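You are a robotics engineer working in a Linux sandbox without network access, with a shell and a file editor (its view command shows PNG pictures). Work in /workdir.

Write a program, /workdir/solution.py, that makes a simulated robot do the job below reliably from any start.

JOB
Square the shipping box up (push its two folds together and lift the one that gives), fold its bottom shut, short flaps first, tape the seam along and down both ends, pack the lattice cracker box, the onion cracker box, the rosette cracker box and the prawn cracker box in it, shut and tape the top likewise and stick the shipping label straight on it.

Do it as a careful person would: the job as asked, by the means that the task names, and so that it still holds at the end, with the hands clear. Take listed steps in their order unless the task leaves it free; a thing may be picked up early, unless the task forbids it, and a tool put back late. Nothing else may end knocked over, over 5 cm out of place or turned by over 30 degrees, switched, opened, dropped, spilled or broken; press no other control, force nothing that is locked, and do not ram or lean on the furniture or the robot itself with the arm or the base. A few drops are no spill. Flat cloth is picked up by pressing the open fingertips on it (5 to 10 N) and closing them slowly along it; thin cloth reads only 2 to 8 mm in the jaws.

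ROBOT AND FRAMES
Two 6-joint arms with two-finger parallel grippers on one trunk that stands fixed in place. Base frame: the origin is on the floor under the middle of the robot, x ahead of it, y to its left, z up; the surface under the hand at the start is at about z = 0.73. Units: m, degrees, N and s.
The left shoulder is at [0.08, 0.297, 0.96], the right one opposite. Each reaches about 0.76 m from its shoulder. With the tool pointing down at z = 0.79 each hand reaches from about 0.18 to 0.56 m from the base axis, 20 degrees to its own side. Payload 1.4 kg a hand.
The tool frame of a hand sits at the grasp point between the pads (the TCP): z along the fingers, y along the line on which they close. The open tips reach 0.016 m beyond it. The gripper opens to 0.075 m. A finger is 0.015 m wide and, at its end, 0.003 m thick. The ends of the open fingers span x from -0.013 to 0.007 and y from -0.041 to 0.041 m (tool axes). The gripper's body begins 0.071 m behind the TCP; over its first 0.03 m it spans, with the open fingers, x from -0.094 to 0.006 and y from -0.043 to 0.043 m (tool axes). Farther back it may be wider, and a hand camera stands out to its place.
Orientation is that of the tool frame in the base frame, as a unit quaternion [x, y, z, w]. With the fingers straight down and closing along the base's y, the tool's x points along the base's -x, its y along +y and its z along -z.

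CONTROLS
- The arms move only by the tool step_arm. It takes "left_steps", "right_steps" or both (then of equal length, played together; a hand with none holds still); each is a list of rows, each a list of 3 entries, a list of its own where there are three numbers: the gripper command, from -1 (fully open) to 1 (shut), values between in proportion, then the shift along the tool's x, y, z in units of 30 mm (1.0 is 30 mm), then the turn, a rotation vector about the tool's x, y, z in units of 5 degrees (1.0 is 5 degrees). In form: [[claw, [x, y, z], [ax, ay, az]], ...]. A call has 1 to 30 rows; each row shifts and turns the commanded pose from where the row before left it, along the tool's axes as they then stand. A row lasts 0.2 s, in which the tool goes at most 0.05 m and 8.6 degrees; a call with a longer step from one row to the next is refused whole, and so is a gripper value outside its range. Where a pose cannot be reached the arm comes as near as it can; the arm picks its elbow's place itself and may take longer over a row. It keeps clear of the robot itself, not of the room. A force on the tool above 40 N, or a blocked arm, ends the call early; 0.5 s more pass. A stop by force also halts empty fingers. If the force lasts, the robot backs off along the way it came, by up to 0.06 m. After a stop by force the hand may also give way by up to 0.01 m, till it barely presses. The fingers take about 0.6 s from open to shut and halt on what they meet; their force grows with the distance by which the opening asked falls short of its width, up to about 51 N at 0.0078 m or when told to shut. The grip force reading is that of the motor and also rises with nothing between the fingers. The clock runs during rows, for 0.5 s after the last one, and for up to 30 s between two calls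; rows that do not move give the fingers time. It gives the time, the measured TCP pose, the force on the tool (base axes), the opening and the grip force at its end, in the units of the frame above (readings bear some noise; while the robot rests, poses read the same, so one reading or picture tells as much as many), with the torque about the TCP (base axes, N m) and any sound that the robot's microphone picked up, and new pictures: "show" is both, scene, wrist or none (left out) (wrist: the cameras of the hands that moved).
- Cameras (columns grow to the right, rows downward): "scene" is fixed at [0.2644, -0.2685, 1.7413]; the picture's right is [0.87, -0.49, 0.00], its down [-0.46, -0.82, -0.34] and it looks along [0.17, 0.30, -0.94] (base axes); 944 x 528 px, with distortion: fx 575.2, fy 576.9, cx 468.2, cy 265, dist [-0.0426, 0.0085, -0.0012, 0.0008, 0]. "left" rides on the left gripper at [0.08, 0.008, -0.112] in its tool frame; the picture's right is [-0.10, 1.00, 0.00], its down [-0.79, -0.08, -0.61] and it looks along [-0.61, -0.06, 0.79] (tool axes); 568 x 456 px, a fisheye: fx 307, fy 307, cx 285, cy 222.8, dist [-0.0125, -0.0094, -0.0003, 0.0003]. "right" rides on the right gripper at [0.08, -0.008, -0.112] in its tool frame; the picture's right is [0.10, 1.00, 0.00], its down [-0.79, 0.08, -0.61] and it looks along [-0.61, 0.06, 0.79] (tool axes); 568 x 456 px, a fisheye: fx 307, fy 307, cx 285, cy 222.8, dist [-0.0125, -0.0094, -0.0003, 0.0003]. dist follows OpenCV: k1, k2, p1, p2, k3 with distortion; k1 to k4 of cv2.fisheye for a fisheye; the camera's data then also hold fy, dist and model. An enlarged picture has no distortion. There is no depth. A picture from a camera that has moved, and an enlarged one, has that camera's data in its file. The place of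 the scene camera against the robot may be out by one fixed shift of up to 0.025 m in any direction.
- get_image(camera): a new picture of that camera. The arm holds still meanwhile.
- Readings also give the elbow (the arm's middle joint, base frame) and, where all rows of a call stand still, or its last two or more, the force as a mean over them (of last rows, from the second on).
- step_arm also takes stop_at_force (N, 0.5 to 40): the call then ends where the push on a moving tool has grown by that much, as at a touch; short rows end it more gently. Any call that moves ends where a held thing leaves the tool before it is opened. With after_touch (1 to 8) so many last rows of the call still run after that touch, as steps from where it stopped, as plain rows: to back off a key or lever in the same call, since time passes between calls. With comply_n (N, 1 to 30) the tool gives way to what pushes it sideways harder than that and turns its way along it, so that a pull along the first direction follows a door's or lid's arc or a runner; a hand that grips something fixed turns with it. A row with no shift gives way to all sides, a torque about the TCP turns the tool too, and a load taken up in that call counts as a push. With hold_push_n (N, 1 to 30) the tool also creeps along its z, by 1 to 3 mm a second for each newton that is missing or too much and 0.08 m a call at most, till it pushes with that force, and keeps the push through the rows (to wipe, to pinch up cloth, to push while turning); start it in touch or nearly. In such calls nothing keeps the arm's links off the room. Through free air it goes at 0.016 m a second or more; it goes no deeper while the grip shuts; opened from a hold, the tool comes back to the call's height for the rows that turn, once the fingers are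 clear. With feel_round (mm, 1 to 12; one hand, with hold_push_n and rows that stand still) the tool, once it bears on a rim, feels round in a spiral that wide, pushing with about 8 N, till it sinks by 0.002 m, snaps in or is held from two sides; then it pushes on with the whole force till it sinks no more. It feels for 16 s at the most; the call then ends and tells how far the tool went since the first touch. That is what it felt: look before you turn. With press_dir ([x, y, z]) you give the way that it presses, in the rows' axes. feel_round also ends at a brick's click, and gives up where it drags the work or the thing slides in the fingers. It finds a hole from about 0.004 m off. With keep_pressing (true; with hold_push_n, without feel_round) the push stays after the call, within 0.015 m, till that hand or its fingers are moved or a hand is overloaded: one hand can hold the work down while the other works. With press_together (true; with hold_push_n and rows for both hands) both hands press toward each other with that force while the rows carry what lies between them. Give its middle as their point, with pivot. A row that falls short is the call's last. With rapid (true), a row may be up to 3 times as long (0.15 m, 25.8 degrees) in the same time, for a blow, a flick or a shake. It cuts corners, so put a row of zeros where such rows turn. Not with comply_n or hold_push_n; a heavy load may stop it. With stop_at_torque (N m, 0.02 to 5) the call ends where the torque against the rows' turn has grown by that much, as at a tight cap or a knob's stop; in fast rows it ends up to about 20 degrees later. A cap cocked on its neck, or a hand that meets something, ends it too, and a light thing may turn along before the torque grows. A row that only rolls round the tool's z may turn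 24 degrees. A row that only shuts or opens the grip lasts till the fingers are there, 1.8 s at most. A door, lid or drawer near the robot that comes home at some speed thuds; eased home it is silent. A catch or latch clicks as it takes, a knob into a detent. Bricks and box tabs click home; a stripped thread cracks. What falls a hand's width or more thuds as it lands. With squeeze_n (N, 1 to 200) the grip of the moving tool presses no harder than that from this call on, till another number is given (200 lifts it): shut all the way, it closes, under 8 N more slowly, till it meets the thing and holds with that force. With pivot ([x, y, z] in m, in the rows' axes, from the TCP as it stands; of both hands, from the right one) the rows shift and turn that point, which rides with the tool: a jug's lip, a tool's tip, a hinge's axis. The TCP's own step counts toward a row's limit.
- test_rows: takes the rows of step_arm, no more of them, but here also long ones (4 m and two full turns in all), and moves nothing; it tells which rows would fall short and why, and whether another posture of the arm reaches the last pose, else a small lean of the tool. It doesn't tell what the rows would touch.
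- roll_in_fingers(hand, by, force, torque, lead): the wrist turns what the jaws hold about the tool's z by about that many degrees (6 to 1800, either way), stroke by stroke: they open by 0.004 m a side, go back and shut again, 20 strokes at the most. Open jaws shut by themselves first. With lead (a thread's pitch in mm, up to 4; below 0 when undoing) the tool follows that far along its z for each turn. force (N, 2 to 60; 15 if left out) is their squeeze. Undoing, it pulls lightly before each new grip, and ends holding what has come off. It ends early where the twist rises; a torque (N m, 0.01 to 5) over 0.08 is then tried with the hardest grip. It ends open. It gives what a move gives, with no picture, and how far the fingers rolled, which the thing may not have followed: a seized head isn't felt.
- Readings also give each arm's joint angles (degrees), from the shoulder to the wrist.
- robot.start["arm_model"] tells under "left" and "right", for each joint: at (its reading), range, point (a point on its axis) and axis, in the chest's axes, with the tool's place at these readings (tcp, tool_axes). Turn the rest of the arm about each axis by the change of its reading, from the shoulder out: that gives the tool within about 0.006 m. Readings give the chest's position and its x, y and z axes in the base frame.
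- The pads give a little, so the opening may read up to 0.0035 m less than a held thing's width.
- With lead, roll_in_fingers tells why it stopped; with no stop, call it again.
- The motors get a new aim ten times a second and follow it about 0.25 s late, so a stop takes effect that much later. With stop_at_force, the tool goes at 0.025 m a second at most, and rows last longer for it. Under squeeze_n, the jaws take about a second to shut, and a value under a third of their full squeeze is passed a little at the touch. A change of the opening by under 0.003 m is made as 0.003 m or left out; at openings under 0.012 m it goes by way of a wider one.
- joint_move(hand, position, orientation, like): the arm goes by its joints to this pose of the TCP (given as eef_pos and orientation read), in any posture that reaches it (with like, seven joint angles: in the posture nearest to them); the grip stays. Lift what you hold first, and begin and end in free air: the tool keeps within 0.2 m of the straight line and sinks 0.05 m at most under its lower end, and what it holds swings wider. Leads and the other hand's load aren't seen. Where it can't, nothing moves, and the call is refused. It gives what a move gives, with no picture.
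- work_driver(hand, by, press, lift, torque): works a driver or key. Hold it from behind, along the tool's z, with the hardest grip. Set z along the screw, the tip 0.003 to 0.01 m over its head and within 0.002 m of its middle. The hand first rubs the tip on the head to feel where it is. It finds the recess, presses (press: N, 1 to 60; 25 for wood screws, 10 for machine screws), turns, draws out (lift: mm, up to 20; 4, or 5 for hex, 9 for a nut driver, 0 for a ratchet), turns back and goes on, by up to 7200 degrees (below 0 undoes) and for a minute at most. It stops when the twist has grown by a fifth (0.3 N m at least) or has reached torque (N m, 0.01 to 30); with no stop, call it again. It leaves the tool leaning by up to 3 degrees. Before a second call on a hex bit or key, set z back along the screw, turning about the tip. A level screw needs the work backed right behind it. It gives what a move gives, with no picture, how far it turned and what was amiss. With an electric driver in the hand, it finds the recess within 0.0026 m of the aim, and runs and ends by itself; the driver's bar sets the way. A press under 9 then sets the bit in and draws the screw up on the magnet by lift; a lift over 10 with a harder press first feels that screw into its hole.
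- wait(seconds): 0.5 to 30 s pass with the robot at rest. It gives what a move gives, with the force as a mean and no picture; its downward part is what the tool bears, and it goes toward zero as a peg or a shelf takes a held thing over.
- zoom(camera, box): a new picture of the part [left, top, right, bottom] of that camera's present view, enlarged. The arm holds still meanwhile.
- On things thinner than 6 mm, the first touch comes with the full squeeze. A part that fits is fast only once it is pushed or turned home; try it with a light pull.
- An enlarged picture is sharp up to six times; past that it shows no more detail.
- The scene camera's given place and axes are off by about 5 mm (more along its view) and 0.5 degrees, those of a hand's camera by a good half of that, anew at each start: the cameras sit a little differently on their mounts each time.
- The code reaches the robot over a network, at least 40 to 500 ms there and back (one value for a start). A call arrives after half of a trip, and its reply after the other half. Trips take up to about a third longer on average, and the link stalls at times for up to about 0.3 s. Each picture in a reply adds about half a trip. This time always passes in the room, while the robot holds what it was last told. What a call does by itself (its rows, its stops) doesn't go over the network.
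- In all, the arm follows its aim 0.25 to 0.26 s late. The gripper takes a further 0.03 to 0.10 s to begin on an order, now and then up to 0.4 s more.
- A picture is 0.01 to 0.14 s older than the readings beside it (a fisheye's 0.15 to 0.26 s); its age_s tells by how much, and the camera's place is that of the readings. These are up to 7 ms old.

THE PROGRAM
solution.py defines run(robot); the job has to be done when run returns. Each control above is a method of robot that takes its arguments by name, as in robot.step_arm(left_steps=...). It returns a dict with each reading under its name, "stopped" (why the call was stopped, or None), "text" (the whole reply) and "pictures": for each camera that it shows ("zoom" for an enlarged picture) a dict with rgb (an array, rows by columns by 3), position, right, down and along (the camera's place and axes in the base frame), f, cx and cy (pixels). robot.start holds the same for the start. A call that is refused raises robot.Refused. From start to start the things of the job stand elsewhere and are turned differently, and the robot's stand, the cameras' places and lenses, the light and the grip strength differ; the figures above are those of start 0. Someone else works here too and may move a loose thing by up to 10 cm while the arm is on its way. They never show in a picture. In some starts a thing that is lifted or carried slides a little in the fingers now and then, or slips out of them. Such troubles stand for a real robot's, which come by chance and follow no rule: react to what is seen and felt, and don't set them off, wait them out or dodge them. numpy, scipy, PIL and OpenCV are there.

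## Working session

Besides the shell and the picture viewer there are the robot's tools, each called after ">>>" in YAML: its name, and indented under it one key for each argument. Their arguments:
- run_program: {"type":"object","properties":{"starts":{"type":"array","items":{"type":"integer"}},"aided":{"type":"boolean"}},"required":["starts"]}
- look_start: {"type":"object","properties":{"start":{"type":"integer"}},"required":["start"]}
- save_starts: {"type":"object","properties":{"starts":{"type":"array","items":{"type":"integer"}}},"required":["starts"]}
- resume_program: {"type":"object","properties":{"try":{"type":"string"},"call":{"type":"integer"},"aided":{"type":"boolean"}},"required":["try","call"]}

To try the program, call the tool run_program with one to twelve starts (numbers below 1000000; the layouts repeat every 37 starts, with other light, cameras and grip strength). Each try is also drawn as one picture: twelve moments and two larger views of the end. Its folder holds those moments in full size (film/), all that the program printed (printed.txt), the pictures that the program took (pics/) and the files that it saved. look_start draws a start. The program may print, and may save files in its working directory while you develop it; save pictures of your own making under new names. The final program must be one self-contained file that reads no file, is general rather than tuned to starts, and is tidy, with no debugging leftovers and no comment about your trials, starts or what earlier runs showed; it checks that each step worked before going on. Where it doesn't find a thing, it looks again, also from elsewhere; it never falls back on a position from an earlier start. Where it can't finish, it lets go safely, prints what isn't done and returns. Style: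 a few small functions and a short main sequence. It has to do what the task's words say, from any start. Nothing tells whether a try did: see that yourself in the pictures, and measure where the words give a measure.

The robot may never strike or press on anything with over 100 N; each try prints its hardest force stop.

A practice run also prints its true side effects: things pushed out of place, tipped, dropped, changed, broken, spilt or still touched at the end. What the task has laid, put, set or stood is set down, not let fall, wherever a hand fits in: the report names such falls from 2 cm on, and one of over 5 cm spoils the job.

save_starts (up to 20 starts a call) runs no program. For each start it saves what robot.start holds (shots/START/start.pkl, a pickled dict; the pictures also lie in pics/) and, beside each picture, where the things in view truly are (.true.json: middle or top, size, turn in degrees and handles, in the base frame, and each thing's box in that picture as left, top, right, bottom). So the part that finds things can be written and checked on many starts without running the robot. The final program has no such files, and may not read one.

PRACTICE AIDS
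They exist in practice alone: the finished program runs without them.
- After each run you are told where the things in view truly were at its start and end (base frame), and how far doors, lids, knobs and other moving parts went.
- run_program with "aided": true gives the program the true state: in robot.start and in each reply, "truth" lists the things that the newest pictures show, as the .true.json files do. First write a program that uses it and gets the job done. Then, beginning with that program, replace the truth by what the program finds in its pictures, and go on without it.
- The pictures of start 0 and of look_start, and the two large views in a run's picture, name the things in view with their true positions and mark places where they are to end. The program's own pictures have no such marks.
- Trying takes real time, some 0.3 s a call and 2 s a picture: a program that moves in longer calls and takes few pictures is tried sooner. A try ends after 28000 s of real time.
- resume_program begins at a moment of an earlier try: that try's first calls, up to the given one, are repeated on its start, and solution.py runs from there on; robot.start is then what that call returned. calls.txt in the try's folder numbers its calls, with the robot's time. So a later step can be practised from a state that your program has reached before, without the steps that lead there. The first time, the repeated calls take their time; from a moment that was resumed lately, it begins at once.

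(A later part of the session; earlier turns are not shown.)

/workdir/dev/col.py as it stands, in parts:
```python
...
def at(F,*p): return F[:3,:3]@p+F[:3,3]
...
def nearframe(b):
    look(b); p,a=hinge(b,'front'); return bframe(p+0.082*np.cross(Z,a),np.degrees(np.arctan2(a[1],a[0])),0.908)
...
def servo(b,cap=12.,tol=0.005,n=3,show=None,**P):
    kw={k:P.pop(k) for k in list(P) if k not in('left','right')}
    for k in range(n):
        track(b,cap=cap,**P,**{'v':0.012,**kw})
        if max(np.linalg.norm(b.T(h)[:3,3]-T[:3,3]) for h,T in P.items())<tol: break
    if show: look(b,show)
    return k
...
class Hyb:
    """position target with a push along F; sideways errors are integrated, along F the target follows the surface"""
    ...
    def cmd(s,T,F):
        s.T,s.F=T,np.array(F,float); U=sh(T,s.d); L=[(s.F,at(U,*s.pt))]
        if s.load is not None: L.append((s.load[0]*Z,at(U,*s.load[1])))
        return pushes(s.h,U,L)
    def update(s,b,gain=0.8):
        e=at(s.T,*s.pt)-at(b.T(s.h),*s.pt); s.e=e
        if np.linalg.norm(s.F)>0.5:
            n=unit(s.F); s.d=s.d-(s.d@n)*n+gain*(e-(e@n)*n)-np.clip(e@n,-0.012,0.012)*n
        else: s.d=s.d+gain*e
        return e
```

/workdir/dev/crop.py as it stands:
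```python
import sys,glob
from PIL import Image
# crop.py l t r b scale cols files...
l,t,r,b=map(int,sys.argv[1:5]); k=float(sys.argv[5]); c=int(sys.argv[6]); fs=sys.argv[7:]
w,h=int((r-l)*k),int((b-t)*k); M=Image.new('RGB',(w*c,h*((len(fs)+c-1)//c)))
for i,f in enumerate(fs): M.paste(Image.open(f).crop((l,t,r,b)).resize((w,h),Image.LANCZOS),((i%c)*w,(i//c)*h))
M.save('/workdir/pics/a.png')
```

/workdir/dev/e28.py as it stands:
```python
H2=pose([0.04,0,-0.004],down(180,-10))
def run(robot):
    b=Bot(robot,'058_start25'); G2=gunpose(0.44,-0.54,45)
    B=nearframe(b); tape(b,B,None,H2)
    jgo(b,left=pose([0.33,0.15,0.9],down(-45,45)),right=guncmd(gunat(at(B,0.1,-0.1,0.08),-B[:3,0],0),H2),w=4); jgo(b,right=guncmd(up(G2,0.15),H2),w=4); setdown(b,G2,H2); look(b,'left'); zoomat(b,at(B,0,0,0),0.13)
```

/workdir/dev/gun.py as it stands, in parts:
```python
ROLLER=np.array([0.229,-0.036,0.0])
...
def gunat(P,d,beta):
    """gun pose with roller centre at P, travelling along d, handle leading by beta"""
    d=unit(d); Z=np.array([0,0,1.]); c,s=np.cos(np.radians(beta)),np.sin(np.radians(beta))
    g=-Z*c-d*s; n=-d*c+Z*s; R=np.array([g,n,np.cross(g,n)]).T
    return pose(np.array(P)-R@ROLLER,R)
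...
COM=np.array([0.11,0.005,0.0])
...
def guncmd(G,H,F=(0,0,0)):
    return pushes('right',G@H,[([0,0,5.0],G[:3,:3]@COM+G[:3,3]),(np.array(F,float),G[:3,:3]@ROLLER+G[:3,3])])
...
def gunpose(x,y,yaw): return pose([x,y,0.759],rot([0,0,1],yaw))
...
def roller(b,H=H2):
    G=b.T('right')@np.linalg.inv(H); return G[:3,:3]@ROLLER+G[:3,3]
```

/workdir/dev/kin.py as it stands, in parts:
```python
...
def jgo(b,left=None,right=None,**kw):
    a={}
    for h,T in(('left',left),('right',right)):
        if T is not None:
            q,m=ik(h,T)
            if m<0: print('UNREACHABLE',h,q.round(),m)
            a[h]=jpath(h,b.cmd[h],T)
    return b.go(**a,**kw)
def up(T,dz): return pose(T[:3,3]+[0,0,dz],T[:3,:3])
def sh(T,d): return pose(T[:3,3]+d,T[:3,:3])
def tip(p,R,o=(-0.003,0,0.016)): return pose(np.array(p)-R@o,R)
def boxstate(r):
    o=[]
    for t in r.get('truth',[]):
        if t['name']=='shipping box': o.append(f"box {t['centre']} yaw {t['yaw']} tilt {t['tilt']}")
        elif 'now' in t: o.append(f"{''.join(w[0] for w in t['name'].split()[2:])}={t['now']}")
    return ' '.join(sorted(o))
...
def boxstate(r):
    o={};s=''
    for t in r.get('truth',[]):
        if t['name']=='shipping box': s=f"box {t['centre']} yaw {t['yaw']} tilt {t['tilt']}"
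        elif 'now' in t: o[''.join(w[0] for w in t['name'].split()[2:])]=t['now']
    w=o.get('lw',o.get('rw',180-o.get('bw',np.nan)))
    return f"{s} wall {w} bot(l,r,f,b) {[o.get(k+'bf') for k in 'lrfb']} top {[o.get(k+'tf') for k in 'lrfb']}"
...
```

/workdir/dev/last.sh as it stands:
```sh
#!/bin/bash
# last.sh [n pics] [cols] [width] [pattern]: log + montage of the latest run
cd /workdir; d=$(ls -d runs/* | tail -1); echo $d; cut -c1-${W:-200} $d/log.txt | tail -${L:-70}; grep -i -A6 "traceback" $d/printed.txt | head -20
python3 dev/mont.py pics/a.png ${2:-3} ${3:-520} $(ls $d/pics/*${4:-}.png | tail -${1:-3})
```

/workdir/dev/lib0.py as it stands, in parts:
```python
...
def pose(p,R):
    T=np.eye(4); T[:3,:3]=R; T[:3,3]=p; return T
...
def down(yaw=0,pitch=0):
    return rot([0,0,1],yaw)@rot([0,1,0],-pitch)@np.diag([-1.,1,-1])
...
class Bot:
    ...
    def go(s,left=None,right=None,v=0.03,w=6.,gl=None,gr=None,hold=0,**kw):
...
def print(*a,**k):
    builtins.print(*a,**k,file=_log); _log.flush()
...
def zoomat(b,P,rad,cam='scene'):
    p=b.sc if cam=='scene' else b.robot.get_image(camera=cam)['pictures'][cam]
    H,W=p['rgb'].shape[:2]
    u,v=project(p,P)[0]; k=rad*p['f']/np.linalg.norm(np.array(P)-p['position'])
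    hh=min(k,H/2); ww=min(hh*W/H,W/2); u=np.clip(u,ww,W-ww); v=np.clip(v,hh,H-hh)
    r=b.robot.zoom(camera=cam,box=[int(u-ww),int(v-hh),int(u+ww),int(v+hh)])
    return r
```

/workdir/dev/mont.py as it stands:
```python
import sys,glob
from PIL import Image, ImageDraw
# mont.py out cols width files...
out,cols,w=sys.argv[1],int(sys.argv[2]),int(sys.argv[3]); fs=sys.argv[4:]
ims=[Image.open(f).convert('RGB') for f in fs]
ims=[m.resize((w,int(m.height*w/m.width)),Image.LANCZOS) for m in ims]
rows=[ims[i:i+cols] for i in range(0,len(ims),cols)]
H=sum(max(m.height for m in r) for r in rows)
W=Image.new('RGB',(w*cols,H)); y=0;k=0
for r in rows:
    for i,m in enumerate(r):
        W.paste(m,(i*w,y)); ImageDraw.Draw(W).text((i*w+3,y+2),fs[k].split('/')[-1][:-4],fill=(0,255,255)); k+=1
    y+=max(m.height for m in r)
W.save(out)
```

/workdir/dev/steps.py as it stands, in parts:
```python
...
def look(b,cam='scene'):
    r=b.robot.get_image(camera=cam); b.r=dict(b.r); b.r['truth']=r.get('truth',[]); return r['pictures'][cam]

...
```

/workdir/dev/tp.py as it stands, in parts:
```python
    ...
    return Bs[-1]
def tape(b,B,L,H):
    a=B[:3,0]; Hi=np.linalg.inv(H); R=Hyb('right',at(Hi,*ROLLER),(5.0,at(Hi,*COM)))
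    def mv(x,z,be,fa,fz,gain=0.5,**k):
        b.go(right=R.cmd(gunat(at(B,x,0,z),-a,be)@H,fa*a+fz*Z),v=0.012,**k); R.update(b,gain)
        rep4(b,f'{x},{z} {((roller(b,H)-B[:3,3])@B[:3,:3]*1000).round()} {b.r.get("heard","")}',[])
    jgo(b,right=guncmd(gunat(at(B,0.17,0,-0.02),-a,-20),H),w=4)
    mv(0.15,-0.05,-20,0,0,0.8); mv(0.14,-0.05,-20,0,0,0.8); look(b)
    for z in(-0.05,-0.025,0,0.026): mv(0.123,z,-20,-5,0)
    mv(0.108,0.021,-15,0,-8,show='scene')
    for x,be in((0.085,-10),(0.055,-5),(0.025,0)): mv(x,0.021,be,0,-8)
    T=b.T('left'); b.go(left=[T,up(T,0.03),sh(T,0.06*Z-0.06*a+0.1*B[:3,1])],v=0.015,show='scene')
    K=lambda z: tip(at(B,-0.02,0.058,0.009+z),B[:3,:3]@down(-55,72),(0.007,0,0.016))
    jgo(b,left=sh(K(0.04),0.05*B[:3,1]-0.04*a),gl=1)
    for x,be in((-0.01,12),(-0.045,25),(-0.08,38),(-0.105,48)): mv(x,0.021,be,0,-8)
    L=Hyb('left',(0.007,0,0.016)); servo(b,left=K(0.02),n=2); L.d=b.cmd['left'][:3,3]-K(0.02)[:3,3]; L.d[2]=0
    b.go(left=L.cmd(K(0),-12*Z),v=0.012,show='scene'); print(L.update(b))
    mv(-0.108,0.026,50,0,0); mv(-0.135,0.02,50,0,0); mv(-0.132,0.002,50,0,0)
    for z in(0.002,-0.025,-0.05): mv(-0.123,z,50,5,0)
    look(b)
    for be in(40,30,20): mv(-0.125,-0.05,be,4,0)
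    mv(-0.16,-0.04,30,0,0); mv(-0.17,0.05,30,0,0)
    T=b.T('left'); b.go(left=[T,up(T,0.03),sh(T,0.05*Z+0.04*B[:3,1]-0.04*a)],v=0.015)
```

View /workdir/pics/a.png

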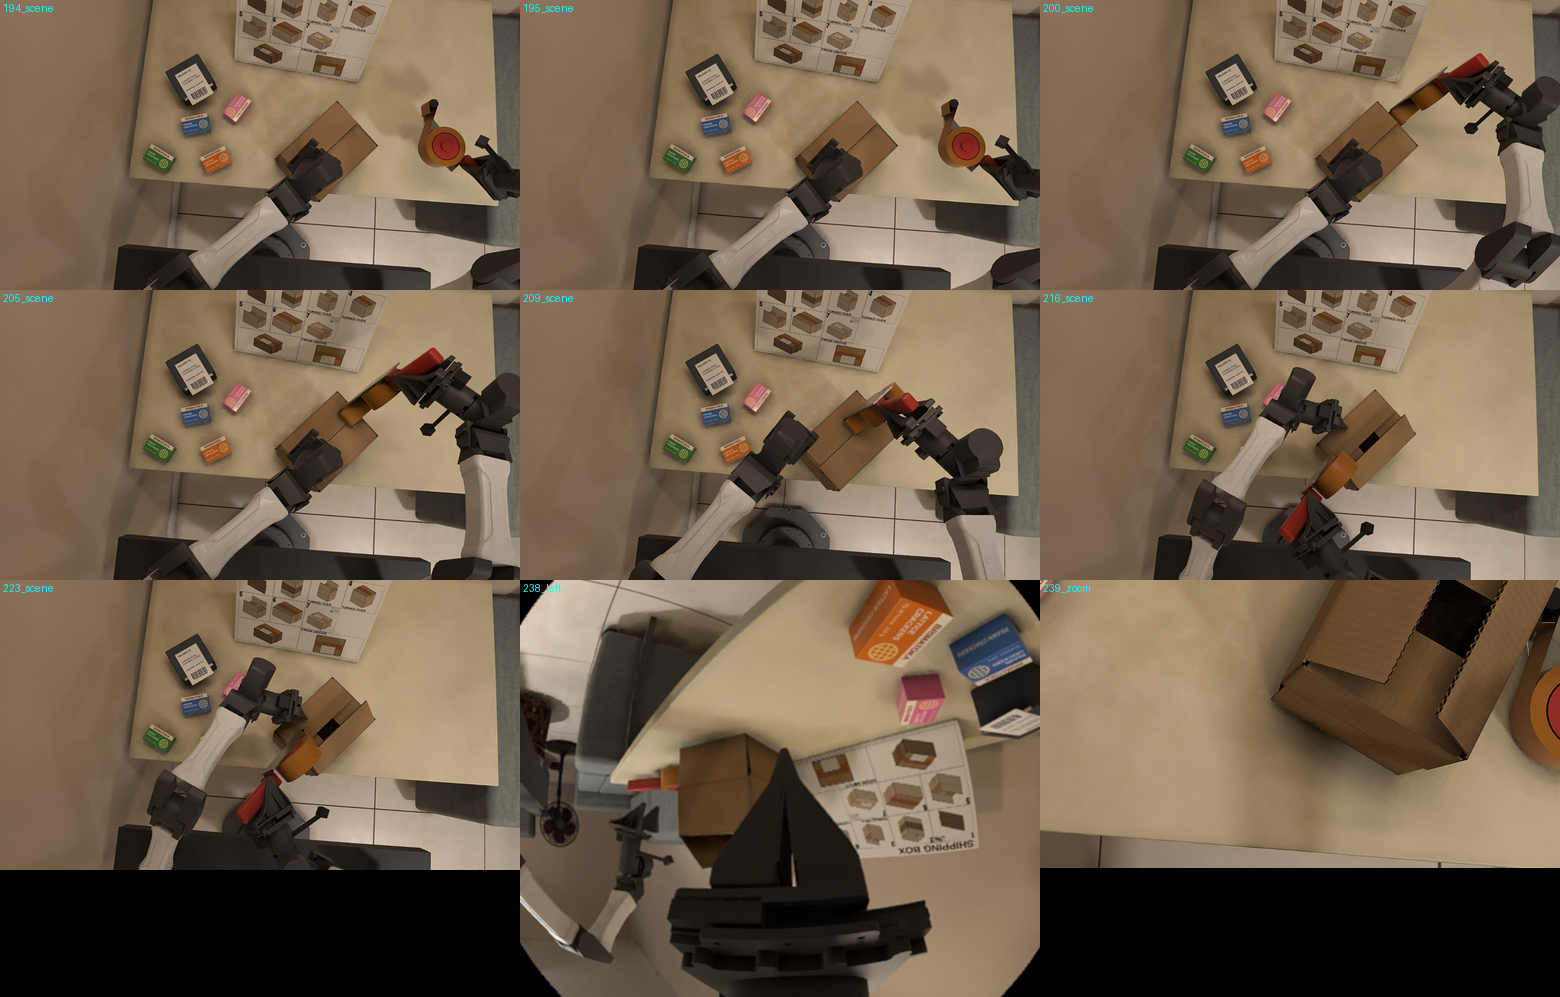

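```bash
cd /workdir; python3 dev/crop.py 460 130 780 400 2 3 runs/059_start25/pics/205_scene.png runs/059_start25/pics/209_scene.png runs/059_start25/pics/216_scene.png; cut -c1-150 runs/055_start25/log.txt | tail -12;  cut -c1-150 runs/053_start25/log.txt | tail -14; ls runs/059_start25/film
```

```text
0.16,0.04 [160.  -4.  36.]  t=290 lF[ 2  0 14] rF[ 1 -1 -6] yaw -72 tilt 90 wall 87 bot [91, 93, 90, 89] [0.381, -0.117, 0.861] 
0.1,0.035 [101.   3.  49.]  t=294 lF[ 2  0 13] rF[ 2  0 -3] yaw -72 tilt 90 wall 87 bot [91, 93, 90, 89] [0.381, -0.117, 0.861] 
0.1,0.012 [100. -13.   7.]  t=299 lF[ 2 -1 11] rF[-1 -1  9] yaw -72 tilt 90 wall 87 bot [91, 93, 90, 89] [0.381, -0.117, 0.861] 
0.075,0.012 [89. -7.  8.]  t=300 lF[ 2 -1 12] rF[-1 -2  8] yaw -72 tilt 90 wall 87 bot [91, 93, 90, 89] [0.381, -0.117, 0.861] 
0.05,0.012 [60. -2.  7.]  t=302 lF[ 3 -1 12] rF[ 1 -1  7] yaw -72 tilt 90 wall 87 bot [91, 93, 90, 89] [0.381, -0.117, 0.861] 
0.025,0.012 [32. -2.  8.]  t=304 lF[ 2  0 12] rF[ 0 -2  7] yaw -72 tilt 90 wall 87 bot [91, 93, 90, 89] [0.381, -0.117, 0.861] 
0.0,0.012 [ 5. -3.  8.]  t=306 lF[ 2  0 13] rF[ 1 -2  7] yaw -72 tilt 90 wall 87 bot [91, 93, 90, 89] [0.381, -0.117, 0.861] 
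0,0.012 [-0. -7.  9.]  t=310 lF[ 1  1 13] rF[ 1 -6  5] yaw -72 tilt 90 wall 87 bot [91, 93, 90, 89] [0.38, -0.117, 0.861] 
0,0.05 [-15.  -4.  43.]  t=314 lF[ 2  0 14] rF[ 0 -1 -6] yaw -72 tilt 90 wall 87 bot [91, 93, 90, 89] [0.38, -0.117, 0.861] 
hold [-13.   0.  -2.] t=282 lF[ 1 -2 10] rF[ 0 -1 -4] yaw -73 tilt 90 wall 87 bot [91, 93, 90, 83] [0.39, -0.12, 0.863] 
hold [-6. -1. -3.] t=283 lF[ 4 -2 12] rF[ 0 -1 -3] yaw -73 tilt 90 wall 87 bot [91, 93, 90, 83] [0.385, -0.117, 0.866] 
hold [ 3. -2.  0.] t=284 lF[ 3 -1 12] rF[-1  0 -2] yaw -72 tilt 90 wall 87 bot [91, 93, 90, 89] [0.381, -0.117, 0.861] 
hold [ 3. -2.  0.] t=285 lF[ 2 -1 11] rF[-1  0 -3] yaw -72 tilt 90 wall 87 bot [91, 93, 90, 89] [0.381, -0.117, 0.861] 
0.14,-0.058 [142.  -0. -48.]  t=287 lF[ 1  1 12] rF[ 0 -1 -2] yaw -72 tilt 90 wall 87 bot [91, 93, 90, 89] [0.381, -0.117, 0.861] 
0.122,-0.058 [111.  -5. -58.]  t=289 lF[ 0  1 13] rF[ 2 -4 -5] yaw -72 tilt 90 wall 87 bot [91, 93, 90, 89] [0.381, -0.117, 0.861] 
0.122,-0.03 [109.   0. -40.]  t=291 lF[ 0  3 14] rF[ 1 -3 -6] yaw -72 tilt 90 wall 87 bot [91, 93, 90, 90] [0.381, -0.116, 0.862] 
0.122,0.0 [109.   1.  -3.]  t=293 lF[-2  3 15] rF[-1 -4 -6] yaw -72 tilt 90 wall 87 bot [91, 93, 90, 90] [0.381, -0.116, 0.862] 
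0.118,0.02 [ 85. -11.  15.]  t=295 lF[-1  4 14] rF[ 0 -1 -8] yaw -72 tilt 90 wall 87 bot [91, 93, 90, 90] [0.382, -0.117, 0.861] 
0.095,0.02 [83.  5. 12.]  t=297 lF[-1  2 14] rF[ 0 -2  1] yaw -72 tilt 90 wall 87 bot [91, 93, 90, 90] [0.382, -0.117, 0.861] 
0.05,0.02 [56.  6. 10.]  t=300 lF[-1  3 15] rF[ 0 -2  3] yaw -72 tilt 90 wall 87 bot [91, 93, 90, 90] [0.382, -0.117, 0.861] 
0.02,0.02 [23.  3. 10.]  t=302 lF[-2  4 15] rF[1 0 2] yaw -72 tilt 90 wall 87 bot [91, 93, 90, 90] [0.382, -0.117, 0.861] 
00_206s.png
01_219s.png
02_245s.png
03_263s.png
04_274s.png
05_275s.png
06_290s.png
07_308s.png
08_325s.png
09_335s.png
10_373s.png
11_374s.png
```

View /workdir/pics/a.png

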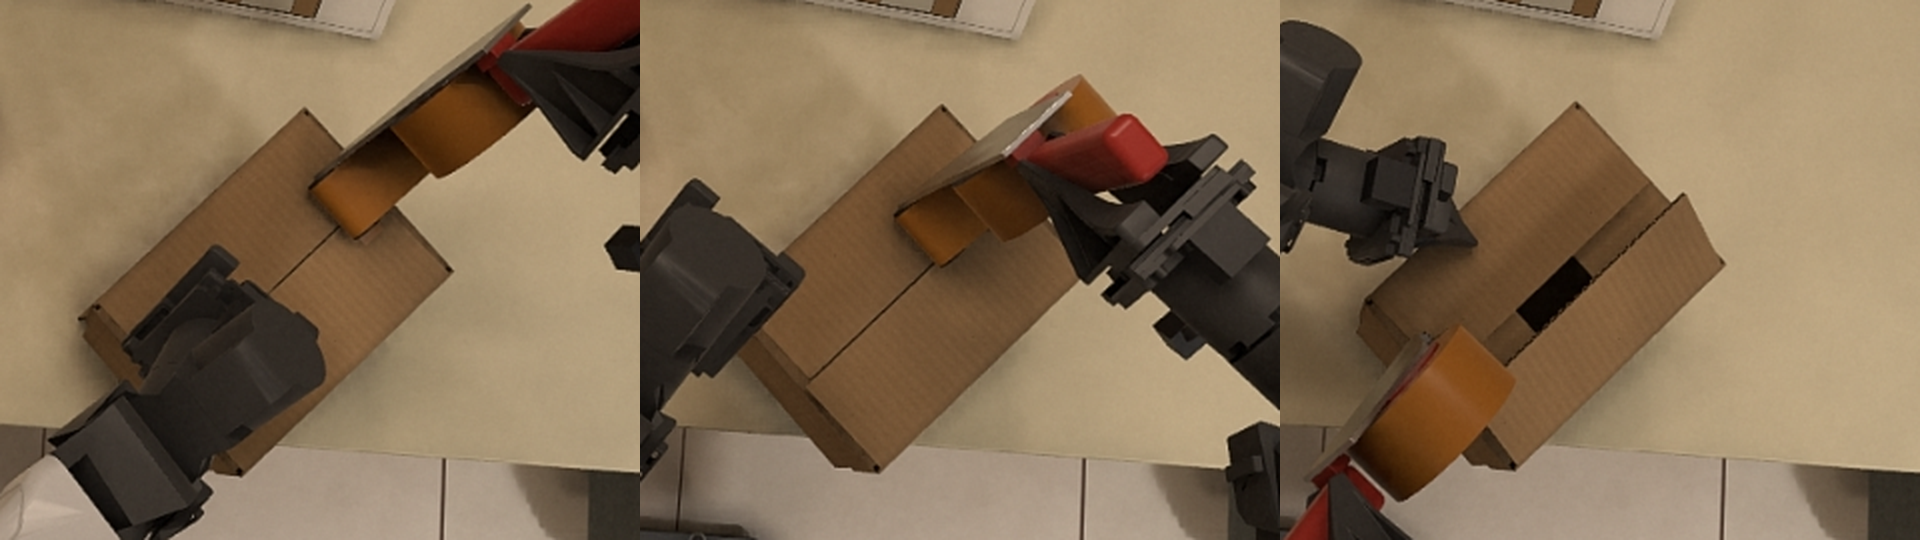

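```bash
cd /workdir; cat > dev/e29.py <<'E'
H=pose([0.04,0,-0.004],down(180,-10))
def run(robot):
    b=Bot(robot,'058_start25'); B=nearframe(b)
    a=B[:3,0]; Hi=np.linalg.inv(H); R=Hyb('right',at(Hi,*ROLLER),(5.0,at(Hi,*COM)))
    def mv(x,z,be,fa,fz,gain=0.4,**k):
        b.go(right=R.cmd(gunat(at(B,x,0,z),-a,be)@H,fa*a+fz*Z),v=0.012,**k); R.update(b,gain)
        print(f'{x},{z},{fz} {((roller(b,H)-B[:3,3])@B[:3,:3]*1000).round()} {b.r.get("heard","")}',np.round(np.array(b.r['right_contact_force'])@B[:3,:3]))
    jgo(b,right=guncmd(gunat(at(B,0.11,0,0.06),-a,-10),H),w=4)
    mv(0.105,0.03,-10,0,0,0.8); mv(0.105,0.022,-10,0,0,0.8)
    for x,f in((0.105,3),(0.105,7),(0.095,7),(0.085,7),(0.075,7),(0.065,7),(0.08,7),(0.09,7),(0.07,7),(0.055,7)): mv(x,0.014,-10,0,-f)
    mv(0.055,0.03,-10,0,0); mv(0.03,0.03,-10,0,0)
    for x,f in((0.03,7),(0.02,7),(0.01,7)): mv(x,0.014,-10,0,-f)
    mv(0.01,0.03,-10,0,0)
    for z in(0.05,0.07,0.09,0.11): mv(0.01,z,-10,0,0)
    mv(0.2,0.11,-10,0,0); zoomat(b,at(B,0.05,0,0),0.09)
E
dev/mk.sh dev/lib0.py dev/kin.py dev/gun.py dev/steps.py dev/col.py dev/tp.py dev/e29.py
```

```text
(no output)
```

>>> resume_program:
  try: "058_start25"
  call: 152
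  aided: true

```text
start 25: the program crashed; ended at 317 s after 26 calls; force stops 0; side effects: order carton front bottom is still touched; order gun is still touched; picture: runs/060_start25/film.png
truly, at the start (base frame, m): shipping box middle [0.487, -0.078, 0.732], turned -96.0 degrees; lattice cracker box middle [0.438, 0.198, 0.749], turned -59.0 degrees; shipping box inside top [0.443, -0.074, 0.813], turned -96.0 degrees; onion cracker box middle [0.428, 0.38, 0.749], turned -116.0 degrees; rosette cracker box middle [0.608, 0.143, 0.749], turned 148.0 degrees; prawn cracker box middle [0.547, 0.274, 0.749], turned -74.0 degrees; shipping label middle [0.665, 0.283, 0.805], turned -54.0 degrees; shipping box left bottom flap middle [0.403, -0.04, 0.738], turned to 0.0 degrees (shut 90.0, open 0.0); shipping box front bottom flap middle [0.396, -0.069, 0.732], turned to 0.0 degrees (shut 90.0, open 0.0); shipping box back bottom flap middle [0.381, -0.229, 0.741], turned to 0.0 degrees (shut 90.0, open 0.0); shipping box left wall middle [0.49, -0.048, 0.738], turned to 2.0 degrees (shut 90.0, open 0.0); shipping box back wall middle [0.472, -0.238, 0.741], turned to 178.0 degrees (shut 90.0, open 0.0); label feeder middle [0.686, 0.298, 0.767], turned -54.0 degrees; shipping box left top flap middle [0.577, -0.057, 0.738], turned to 0.0 degrees (shut 90.0, open 0.0); shipping box front top flap middle [0.578, -0.087, 0.732], turned to 0.0 degrees (shut 90.0, open 0.0); shipping box back top flap middle [0.562, -0.247, 0.741], turned to 0.0 degrees (shut 90.0, open 0.0)
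truly, at the end (base frame, m): shipping box middle [0.412, -0.185, 0.86], turned -43.0 degrees; lattice cracker box middle [0.438, 0.198, 0.749], turned -59.0 degrees; shipping box inside top [0.468, -0.125, 0.905], turned -43.0 degrees; onion cracker box middle [0.428, 0.38, 0.749], turned -116.0 degrees; rosette cracker box middle [0.612, 0.147, 0.749], turned 149.0 degrees; prawn cracker box middle [0.547, 0.274, 0.749], turned -74.0 degrees; shipping label middle [0.665, 0.283, 0.805], turned -54.0 degrees; shipping box left bottom flap middle [0.417, -0.08, 0.906], turned to 92.3 degrees (shut 90.0, open 0.0); red tape gun middle [0.525, -0.18, 1.16], turned 114.0 degrees; shipping box back bottom flap middle [0.5, -0.099, 0.912], turned to 89.9 degrees (shut 90.0, open 0.0); shipping box left wall middle [0.388, -0.051, 0.861], turned to 87.6 degrees (shut 90.0, open 0.0); shipping box front bottom flap middle [0.44, -0.155, 0.911], turned to 90.4 degrees (shut 90.0, open 0.0); shipping box back wall middle [0.528, -0.069, 0.861], turned to 92.4 degrees (shut 90.0, open 0.0); shipping box right bottom flap middle [0.523, -0.174, 0.905], turned to 93.6 degrees (shut 90.0, open 0.0); shipping box left top flap middle [0.388, -0.05, 0.773], turned to -1.1 degrees (shut 90.0, open 0.0); shipping box back top flap middle [0.531, -0.066, 0.77], turned to -6.0 degrees (shut 90.0, open 0.0)
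truly, parts that move: shipping box left bottom flap turns from 90 (shut) to 0 (open) degrees: 0 at the start, 0 to 92.3 on the way, 92.3 at the end; shipping box front bottom flap turns from 90 (shut) to 0 (open) degrees: 0 at the start, 0 to 90.4 on the way, 90.4 at the end; shipping box back bottom flap turns from 90 (shut) to 0 (open) degrees: 0 at the start, 0 to 90.4 on the way, 89.9 at the end; shipping box left wall turns from 90 (shut) to 0 (open) degrees: 2 at the start, 2 to 87.6 on the way, 87.6 at the end; shipping box back wall turns from 90 (shut) to 0 (open) degrees: 178 at the start, 92.4 to 178 on the way, 92.4 at the end; shipping box left top flap turns from 90 (shut) to 0 (open) degrees: 0 at the start, -1.1 to 0 on the way, -1.1 at the end; shipping box front top flap turns from 90 (shut) to 0 (open) degrees: 0 at the start, 0 to 0 on the way, 0 at the end; shipping box back top flap turns from 90 (shut) to 0 (open) degrees: 0 at the start, -7.5 to 0 on the way, -6 at the end
Traceback (most recent call last):
  File "solution.py", line 600, in run
    mv(0.2,0.11,-10,0,0); zoomat(b,at(B,0.05,0,0),0.09)
    ~~^^^^^^^^^^^^^^^^^^
  File "solution.py", line 591, in mv
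    b.go(right=R.cmd(gunat(at(B,x,0,z),-a,be)@H,fa*a+fz*Z),v=0.012,**k); R.update(b,gain)
    ~~~~^^^^^^^^^^^^^^^^^^^^^^^^^^^^^^^^^^^^^^^^^^^^^^^^^^^^^^^^^^^^^^^
  File "solution.py", line 47, in go
    A=seq[h][-1]; seq[h]+=[within(h,lerp(A,paths[h][i],(k+1)/m)) for k in range(m)]
                           ~~~~~~^^^^^^^^^^^^^^^^^^^^^^^^^^^^^^^
  File "solution.py", line 188, in within
    assert m>-12,('unreachable',h,q.round(),m)
           ^^^^^
AssertionError: ('unreachable', 'right', array([-14.,  49.,  15.,  39.,  28.,  -8.]), np.float64(-13.830178633649583))
```

```bash
cd /workdir; W=150 dev/last.sh 1 1 800
```

```text
runs/060_start25
0.105,0.03,0 [106.  -3.  29.]  [ 3.  1. -3.]
0.105,0.022,0 [106.   1.  23.]  [ 3.  2. -3.]
0.105,0.014,-3 [106.   1.  13.] rip [ 3.  1. -0.]
0.105,0.014,-7 [107.   2.  12.]  [3. 2. 3.]
0.095,0.014,-7 [107.   2.  12.]  [4. 2. 3.]
0.085,0.014,-7 [105.   2.  12.]  [4. 0. 5.]
0.075,0.014,-7 [80.  4. 12.] rip [3. 1. 4.]
0.065,0.014,-7 [66.  1. 12.] rip [3. 2. 3.]
0.08,0.014,-7 [68. -0. 12.]  [-2. -1.  1.]
0.09,0.014,-7 [73. -3. 12.] rip [-2.  0.  1.]
0.07,0.014,-7 [71. -1. 12.]  [2. 2. 4.]
0.055,0.014,-7 [63.  1. 12.] rip [2. 1. 5.]
0.055,0.03,0 [50. -3. 20.]  [-0. -1. -6.]
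0.03,0.03,0 [22.  0. 33.]  [ 2.  2. -4.]
0.03,0.014,-7 [23. -8. 12.] rip [-1. -0.  1.]
0.02,0.014,-7 [21. -2. 12.]  [1. 1. 3.]
0.01,0.014,-7 [17.  3. 12.]  [ 2. -1.  4.]
0.01,0.03,0 [ 7.  1. 22.] rip [ 1. -0. -5.]
0.01,0.05,0 [ 8.  1. 47.]  [-1.  0. -6.]
0.01,0.07,0 [ 9.  2. 70.]  [ 2.  1. -4.]
0.01,0.09,0 [11.  3. 94.]  [-1. -1. -6.]
0.01,0.11,0 [  8.   1. 115.] snap [-3. -1. -6.]
Traceback (most recent call last):
  File "solution.py", line 600, in run
    mv(0.2,0.11,-10,0,0); zoomat(b,at(B,0.05,0,0),0.09)
```

View /workdir/pics/a.png

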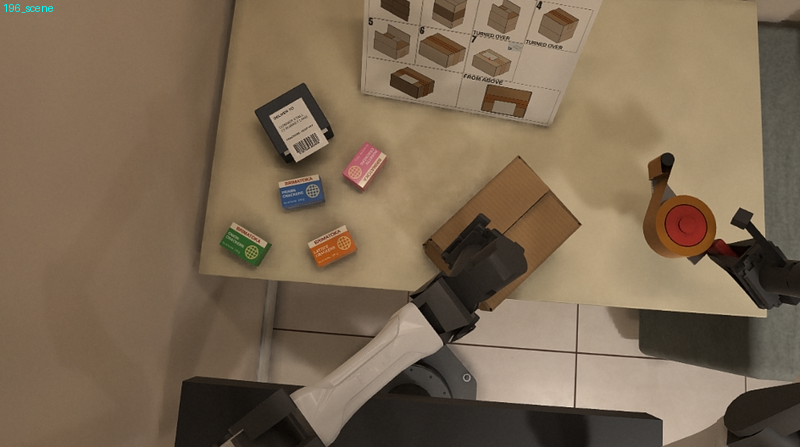

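```bash
cd /workdir; ls runs/060_start25/film; python3 -c "
from PIL import Image
import glob
f=sorted(glob.glob('runs/060_start25/film/*'))
print([Image.open(x).size for x in f][-1]); im=Image.open('runs/060_start25/film.png'); print(im.size)
im.crop((0,im.size[1]*5//10,im.size[0],im.size[1])).save('pics/a.png')"
```

```text
00_274s.png
01_274s.png
02_274s.png
03_275s.png
04_275s.png
05_276s.png
06_276s.png
07_291s.png
08_291s.png
09_308s.png
10_308s.png
11_317s.png
(640, 400)
(1280, 1000)
```

View /workdir/pics/a.png

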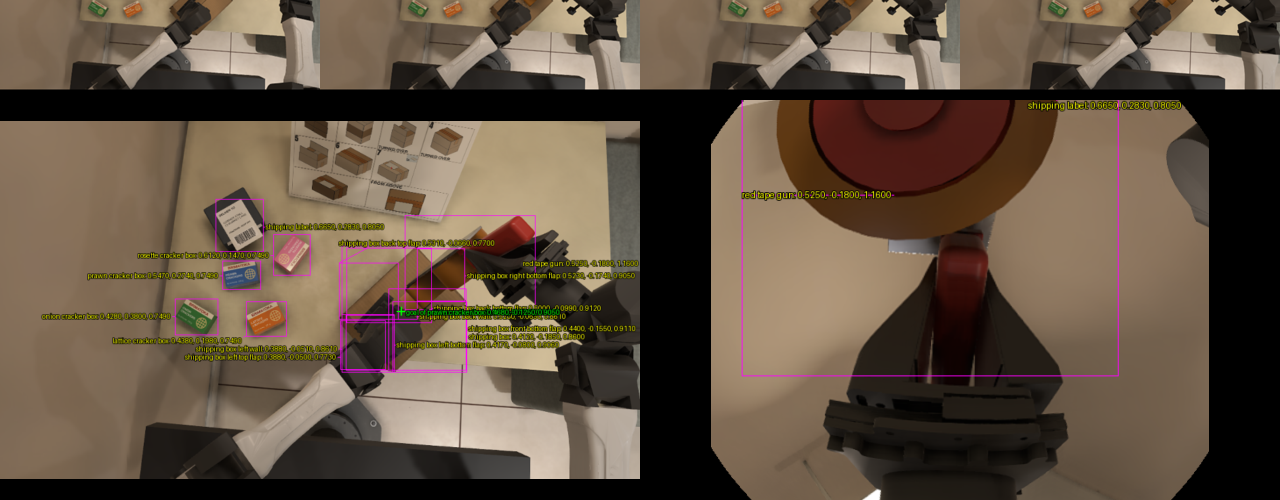

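```bash
cd /workdir; tail -1 runs/060_start25/calls.txt; cat > dev/e30.py <<'E'
H=pose([0.04,0,-0.004],down(180,-10))
def run(robot):
    b=Bot(robot,'060_start25'); B=nearframe(b)
    jgo(b,right=guncmd(up(gunpose(0.44,-0.54,45),0.2),H),w=5); zoomat(b,at(B,0.05,0,0),0.09)
E
dev/mk.sh dev/lib0.py dev/kin.py dev/gun.py dev/steps.py dev/col.py dev/tp.py dev/e30.py
```

```text
178 316.7 s step_arm
```

>>> resume_program:
  try: "060_start25"
  call: 177
  aided: true

```text
start 25: the program ran to its end; ended at 327 s after 5 calls; force stops 0; side effects: order carton front bottom is still touched; order gun is still touched; picture: runs/061_start25/film.png
truly, at the start (base frame, m): shipping box middle [0.487, -0.078, 0.732], turned -96.0 degrees; lattice cracker box middle [0.438, 0.198, 0.749], turned -59.0 degrees; shipping box inside top [0.443, -0.074, 0.813], turned -96.0 degrees; onion cracker box middle [0.428, 0.38, 0.749], turned -116.0 degrees; rosette cracker box middle [0.608, 0.143, 0.749], turned 148.0 degrees; prawn cracker box middle [0.547, 0.274, 0.749], turned -74.0 degrees; shipping label middle [0.665, 0.283, 0.805], turned -54.0 degrees; shipping box left bottom flap middle [0.403, -0.04, 0.738], turned to 0.0 degrees (shut 90.0, open 0.0); shipping box front bottom flap middle [0.396, -0.069, 0.732], turned to 0.0 degrees (shut 90.0, open 0.0); shipping box back bottom flap middle [0.381, -0.229, 0.741], turned to 0.0 degrees (shut 90.0, open 0.0); shipping box left wall middle [0.49, -0.048, 0.738], turned to 2.0 degrees (shut 90.0, open 0.0); shipping box back wall middle [0.472, -0.238, 0.741], turned to 178.0 degrees (shut 90.0, open 0.0); label feeder middle [0.686, 0.298, 0.767], turned -54.0 degrees; shipping box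 left top flap middle [0.577, -0.057, 0.738], turned to 0.0 degrees (shut 90.0, open 0.0); shipping box front top flap middle [0.578, -0.087, 0.732], turned to 0.0 degrees (shut 90.0, open 0.0); shipping box back top flap middle [0.562, -0.247, 0.741], turned to 0.0 degrees (shut 90.0, open 0.0)
truly, at the end (base frame, m): shipping box middle [0.412, -0.185, 0.86], turned -43.0 degrees; lattice cracker box middle [0.438, 0.198, 0.749], turned -59.0 degrees; shipping box inside top [0.468, -0.125, 0.905], turned -43.0 degrees; onion cracker box middle [0.428, 0.38, 0.749], turned -116.0 degrees; rosette cracker box middle [0.612, 0.147, 0.749], turned 149.0 degrees; prawn cracker box middle [0.547, 0.274, 0.749], turned -74.0 degrees; shipping label middle [0.665, 0.283, 0.805], turned -54.0 degrees; shipping box left bottom flap middle [0.417, -0.08, 0.906], turned to 92.3 degrees (shut 90.0, open 0.0); red tape gun middle [0.488, -0.465, 0.965], turned 46.0 degrees; shipping box back bottom flap middle [0.5, -0.1, 0.912], turned to 89.9 degrees (shut 90.0, open 0.0); shipping box left wall middle [0.388, -0.051, 0.861], turned to 87.6 degrees (shut 90.0, open 0.0); shipping box front bottom flap middle [0.44, -0.156, 0.911], turned to 90.4 degrees (shut 90.0, open 0.0); shipping box back wall middle [0.528, -0.069, 0.861], turned to 92.4 degrees (shut 90.0, open 0.0); shipping box right bottom flap middle [0.523, -0.175, 0.905], turned to 93.6 degrees (shut 90.0, open 0.0); shipping box left top flap middle [0.388, -0.05, 0.773], turned to -1.0 degrees (shut 90.0, open 0.0); shipping box back top flap middle [0.531, -0.066, 0.77], turned to -5.6 degrees (shut 90.0, open 0.0)
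truly, parts that move: shipping box left bottom flap turns from 90 (shut) to 0 (open) degrees: 0 at the start, 0 to 92.3 on the way, 92.3 at the end; shipping box front bottom flap turns from 90 (shut) to 0 (open) degrees: 0 at the start, 0 to 90.4 on the way, 90.4 at the end; shipping box back bottom flap turns from 90 (shut) to 0 (open) degrees: 0 at the start, 0 to 90.4 on the way, 89.9 at the end; shipping box left wall turns from 90 (shut) to 0 (open) degrees: 2 at the start, 2 to 87.6 on the way, 87.6 at the end; shipping box back wall turns from 90 (shut) to 0 (open) degrees: 178 at the start, 92.4 to 178 on the way, 92.4 at the end; shipping box left top flap turns from 90 (shut) to 0 (open) degrees: 0 at the start, -1.1 to 0 on the way, -1 at the end; shipping box front top flap turns from 90 (shut) to 0 (open) degrees: 0 at the start, 0 to 0 on the way, 0 at the end; shipping box back top flap turns from 90 (shut) to 0 (open) degrees: 0 at the start, -7.5 to 0 on the way, -5.6 at the end
```

```bash
cd /workdir; W=150 dev/last.sh 1 1 700
```

```text
runs/061_start25
```

View /workdir/pics/a.png

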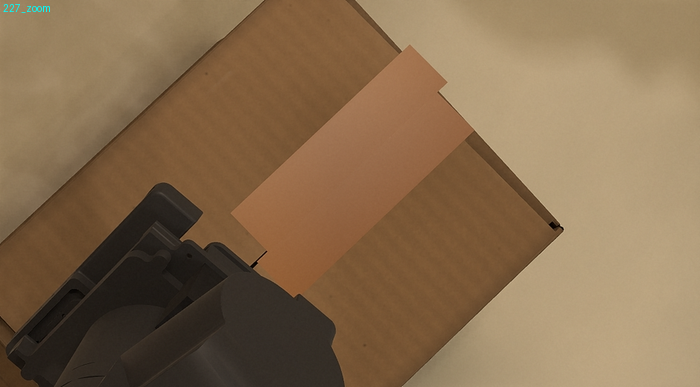

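```bash
cd /workdir
python3 - <<'E'
s=open('/workdir/dev/tp.py').read()
s=s[:s.index('def tape(')]+'''def tape(b,B,H):
    B=up(B,0.009); a=B[:3,0]; Hi=np.linalg.inv(H); R=Hyb('right',at(Hi,*ROLLER),(5.0,at(Hi,*COM)))
    def mv(x,z,be,fa=0,fz=0,c=0,gain=0.4,**k):
        b.go(right=R.cmd(gunat(at(B,x,c,z),-a,be)@H,fa*a+fz*Z),v=0.015,**k); R.update(b,gain); p=(roller(b,H)-B[:3,3])@B[:3,:3]
        s=boxstate(b.r); print(f'{x:.3f},{z:.3f},{be} {(p*1000).round()} {b.r.get("heard","")}',s[4:s.find('tilt')]); return p
    def free(x,z,be,c=0):
        for k in range(4):
            p=mv(x,z,be,c=c,gain=0.7)
            if np.linalg.norm(p-[x,c,z])<0.004: break
    jgo(b,right=guncmd(gunat(at(B,0.1,-0.05,0.05),-a,-15),H),w=4)
    free(0.085,0.025,-15,-0.055); z0=mv(0.085,0.008,-15,fz=-4,c=-0.055)[2]-0.012; B=up(B,z0); R.d[2]=0
    mv(0.1,0.03,-15,c=-0.04); mv(0.15,0.02,-15); free(0.14,-0.058,-15)
    for z in(-0.058,-0.03,-0.01): w=mv(0.122,z,-15,fa=-4.5)[0]
    R.d-=(R.d@a)*a; mv(w+0.016,-0.01,-15); mv(w+0.016,0.024,-15); free(w-0.018,0.02,-15)
    mv(w-0.018,0.012,-15,fz=-6)
    for x,be in((0.07,-10),(0.04,-5),(0.015,0)): mv(x,0.012,be,fz=-7)
    T=b.T('left'); b.go(left=[T,up(T,0.03),sh(T,0.06*Z-0.06*a+0.1*B[:3,1])],v=0.015,show='scene')
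    K=lambda z: tip(at(B,-0.02,0.058,z),B[:3,:3]@down(-55,72),(0.007,0,0.016))
    jgo(b,left=sh(K(0.04),0.05*B[:3,1]-0.04*a),gl=1)
    for x,be in((-0.015,15),(-0.045,32),(-0.075,48)): mv(x,0.012,be,fz=-7)
    L=Hyb('left',(0.007,0,0.016)); servo(b,left=K(0.025),n=2); L.d=b.cmd['left'][:3,3]-K(0.025)[:3,3]; L.d[2]=0
    b.go(left=L.cmd(K(0.005),-12*Z),v=0.012,show='scene'); print(L.update(b))
    z1=mv(-0.09,0.012,50,fz=-5)[2]
    for x in np.arange(-0.1,-0.16,-0.01):
        p=mv(x,0.012,50,fz=-4,gain=0.2)
        if p[2]<z1-0.008: break
    B=up(B,z1-0.012); R.d[2]=0; x=p[0]; free(x-0.008,-0.014,50)
    for z in(-0.014,-0.038,-0.06): x=mv(x+0.004,z,50,fa=4.5)[0]-0.004
    look(b)
    for be in(40,32,25):
        mv(x+0.004,-0.06,be,fa=4)
        if 'snap' in b.r.get('heard',''): break
    R.d-=(R.d@a)*a; mv(x-0.035,-0.05,35); mv(x-0.04,0.05,35)
    T=b.T('left'); b.go(left=[T,up(T,0.03),sh(T,0.05*Z+0.04*B[:3,1]-0.04*a)],v=0.015)
'''
open('/workdir/dev/tp.py','w').write(s)
s=open('/workdir/dev/e28.py').read().replace('tape(b,B,None,H2)','tape(b,B,H2)'); open('/workdir/dev/e28.py','w').write(s)
E
dev/mk.sh dev/lib0.py dev/kin.py dev/gun.py dev/steps.py dev/col.py dev/tp.py dev/e28.py
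```

```text
(no output)
```

>>> resume_program:
  try: "058_start25"
  call: 152
  aided: true

```text
start 25: the program ran to its end; ended at 378 s after 50 calls; force stops 0; side effects: none; picture: runs/062_start25/film.png
truly, at the start (base frame, m): shipping box middle [0.487, -0.078, 0.732], turned -96.0 degrees; lattice cracker box middle [0.438, 0.198, 0.749], turned -59.0 degrees; shipping box inside top [0.443, -0.074, 0.813], turned -96.0 degrees; onion cracker box middle [0.428, 0.38, 0.749], turned -116.0 degrees; rosette cracker box middle [0.608, 0.143, 0.749], turned 148.0 degrees; prawn cracker box middle [0.547, 0.274, 0.749], turned -74.0 degrees; shipping label middle [0.665, 0.283, 0.805], turned -54.0 degrees; shipping box left bottom flap middle [0.403, -0.04, 0.738], turned to 0.0 degrees (shut 90.0, open 0.0); shipping box front bottom flap middle [0.396, -0.069, 0.732], turned to 0.0 degrees (shut 90.0, open 0.0); shipping box back bottom flap middle [0.381, -0.229, 0.741], turned to 0.0 degrees (shut 90.0, open 0.0); shipping box left wall middle [0.49, -0.048, 0.738], turned to 2.0 degrees (shut 90.0, open 0.0); shipping box back wall middle [0.472, -0.238, 0.741], turned to 178.0 degrees (shut 90.0, open 0.0); label feeder middle [0.686, 0.298, 0.767], turned -54.0 degrees; shipping box left top flap middle [0.577, -0.057, 0.738], turned to 0.0 degrees (shut 90.0, open 0.0); shipping box front top flap middle [0.578, -0.087, 0.732], turned to 0.0 degrees (shut 90.0, open 0.0); shipping box back top flap middle [0.562, -0.247, 0.741], turned to 0.0 degrees (shut 90.0, open 0.0)
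truly, at the end (base frame, m): shipping box middle [0.456, -0.214, 0.861], turned -36.0 degrees; lattice cracker box middle [0.438, 0.198, 0.749], turned -59.0 degrees; shipping box inside top [0.504, -0.148, 0.906], turned -36.0 degrees; onion cracker box middle [0.428, 0.38, 0.749], turned -116.0 degrees; rosette cracker box middle [0.612, 0.147, 0.749], turned 149.0 degrees; prawn cracker box middle [0.547, 0.274, 0.749], turned -74.0 degrees; shipping label middle [0.665, 0.283, 0.805], turned -54.0 degrees; red tape gun middle [0.492, -0.469, 0.759], turned 45.0 degrees; shipping box left wall middle [0.416, -0.084, 0.861], turned to 87.6 degrees (shut 90.0, open 0.0); shipping box left top flap middle [0.415, -0.084, 0.774], turned to -1.0 degrees (shut 90.0, open 0.0); shipping box left bottom flap middle [0.448, -0.109, 0.907], turned to 91.6 degrees (shut 90.0, open 0.0); shipping box back wall middle [0.557, -0.086, 0.861], turned to 92.4 degrees (shut 90.0, open 0.0); shipping box right wall middle [0.597, -0.216, 0.861], turned to 87.6 degrees (shut 90.0, open 0.0); shipping box back bottom flap middle [0.533, -0.119, 0.912], turned to 89.8 degrees (shut 90.0, open 0.0); shipping box front bottom flap middle [0.479, -0.181, 0.912], turned to 90.3 degrees (shut 90.0, open 0.0); shipping box right bottom flap middle [0.565, -0.191, 0.906], turned to 93.6 degrees (shut 90.0, open 0.0)
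truly, parts that move: shipping box left bottom flap turns from 90 (shut) to 0 (open) degrees: 0 at the start, 0 to 91.7 on the way, 91.6 at the end; shipping box front bottom flap turns from 90 (shut) to 0 (open) degrees: 0 at the start, 0 to 90.4 on the way, 90.3 at the end; shipping box back bottom flap turns from 90 (shut) to 0 (open) degrees: 0 at the start, 0 to 90.3 on the way, 89.8 at the end; shipping box left wall turns from 90 (shut) to 0 (open) degrees: 2 at the start, 2 to 87.6 on the way, 87.6 at the end; shipping box back wall turns from 90 (shut) to 0 (open) degrees: 178 at the start, 92.4 to 178 on the way, 92.4 at the end; shipping box left top flap turns from 90 (shut) to 0 (open) degrees: 0 at the start, -1.1 to 0 on the way, -1 at the end; shipping box front top flap turns from 90 (shut) to 0 (open) degrees: 0 at the start, 0 to 1.7 on the way, 1.7 at the end; shipping box back top flap turns from 90 (shut) to 0 (open) degrees: 0 at the start, -7.4 to 1.3 on the way, -0.6 at the end
```

```bash
cd /workdir; W=120 dev/last.sh 6 3 520
```

```text
runs/062_start25
0.085,0.025,-15 [ 86. -57.  25.]  [0.414, -0.182, 0.861] yaw -43.0 
0.085,0.008,-15 [ 88. -57.   5.]  [0.414, -0.182, 0.861] yaw -43.0 
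0.100,0.030,-15 [ 99. -41.  33.]  [0.414, -0.182, 0.861] yaw -43.0 
0.150,0.020,-15 [149.  -2.  24.]  [0.414, -0.182, 0.861] yaw -43.0 
0.140,-0.058,-15 [140.   0. -52.]  [0.414, -0.183, 0.861] yaw -43.0 
0.140,-0.058,-15 [140.   1. -55.]  [0.414, -0.183, 0.861] yaw -43.0 
0.122,-0.058,-15 [120.  -1. -66.]  [0.414, -0.183, 0.861] yaw -43.0 
0.122,-0.030,-15 [120.  -3. -46.] rip [0.414, -0.183, 0.861] yaw -43.0 
0.122,-0.010,-15 [120.  -1. -19.] rip [0.414, -0.183, 0.861] yaw -43.0 
0.136,-0.010,-15 [135.   4.  -1.]  [0.414, -0.183, 0.861] yaw -43.0 
0.136,0.024,-15 [135.   3.  27.]  [0.414, -0.183, 0.861] yaw -43.0 
0.102,0.020,-15 [103.   1.  20.]  [0.414, -0.183, 0.861] yaw -43.0 
0.102,0.012,-15 [106.   2.  11.] rip [0.414, -0.183, 0.861] yaw -43.0 
0.070,0.012,-10 [91.  7. 11.]  [0.414, -0.183, 0.861] yaw -43.0 
0.040,0.012,-5 [44. -1. 10.] rip [0.413, -0.184, 0.86] yaw -43.0 
0.015,0.012,0 [12. -0.  9.] rip [0.412, -0.184, 0.86] yaw -43.0 
-0.015,0.012,15 [-21.  -4.   8.] rip [0.418, -0.178, 0.861] yaw -43.0 
-0.045,0.012,32 [-50.  -3.   7.] rip [0.419, -0.178, 0.861] yaw -43.0 
-0.075,0.012,48 [-79.  -1.   7.] rip [0.419, -0.177, 0.861] yaw -43.0 
[-0.0026  0.0006 -0.0047]
-0.090,0.012,50 [-92.  -1.   7.]  [0.419, -0.177, 0.861] yaw -43.0 
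-0.100,0.012,50 [-99.  -2.   7.] rip [0.419, -0.177, 0.861] yaw -43.0 
-0.110,0.012,50 [-109.   -0.    7.]  [0.419, -0.177, 0.861] yaw -43.0 
-0.120,0.012,50 [-128.   -6.  -16.]  [0.419, -0.177, 0.861] yaw -43.0 
-0.136,-0.014,50 [-141.    8.   -7.]  [0.419, -0.177, 0.861] yaw -43.0 
-0.136,-0.014,50 [-138.    2.  -16.]  [0.419, -0.177, 0.861] yaw -43.0 
-0.124,-0.014,50 [-115.   -9.  -10.] rip [0.422, -0.18, 0.861] yaw -42.0 
-0.115,-0.038,50 [-101.   -1.  -33.] rip [0.434, -0.192, 0.861] yaw -39.0 
-0.101,-0.060,50 [-86.   2. -57.] rip [0.449, -0.205, 0.861] yaw -37.0 
-0.086,-0.060,40 [-77.   6. -61.] snap [0.456, -0.214, 0.861] yaw -36.0 
-0.125,-0.050,35 [-123.   -2.  -59.]  [0.456, -0.214, 0.861] yaw -36.0 
-0.130,0.050,35 [-130.   -1.   45.]  [0.456, -0.214, 0.861] yaw -36.0 
```

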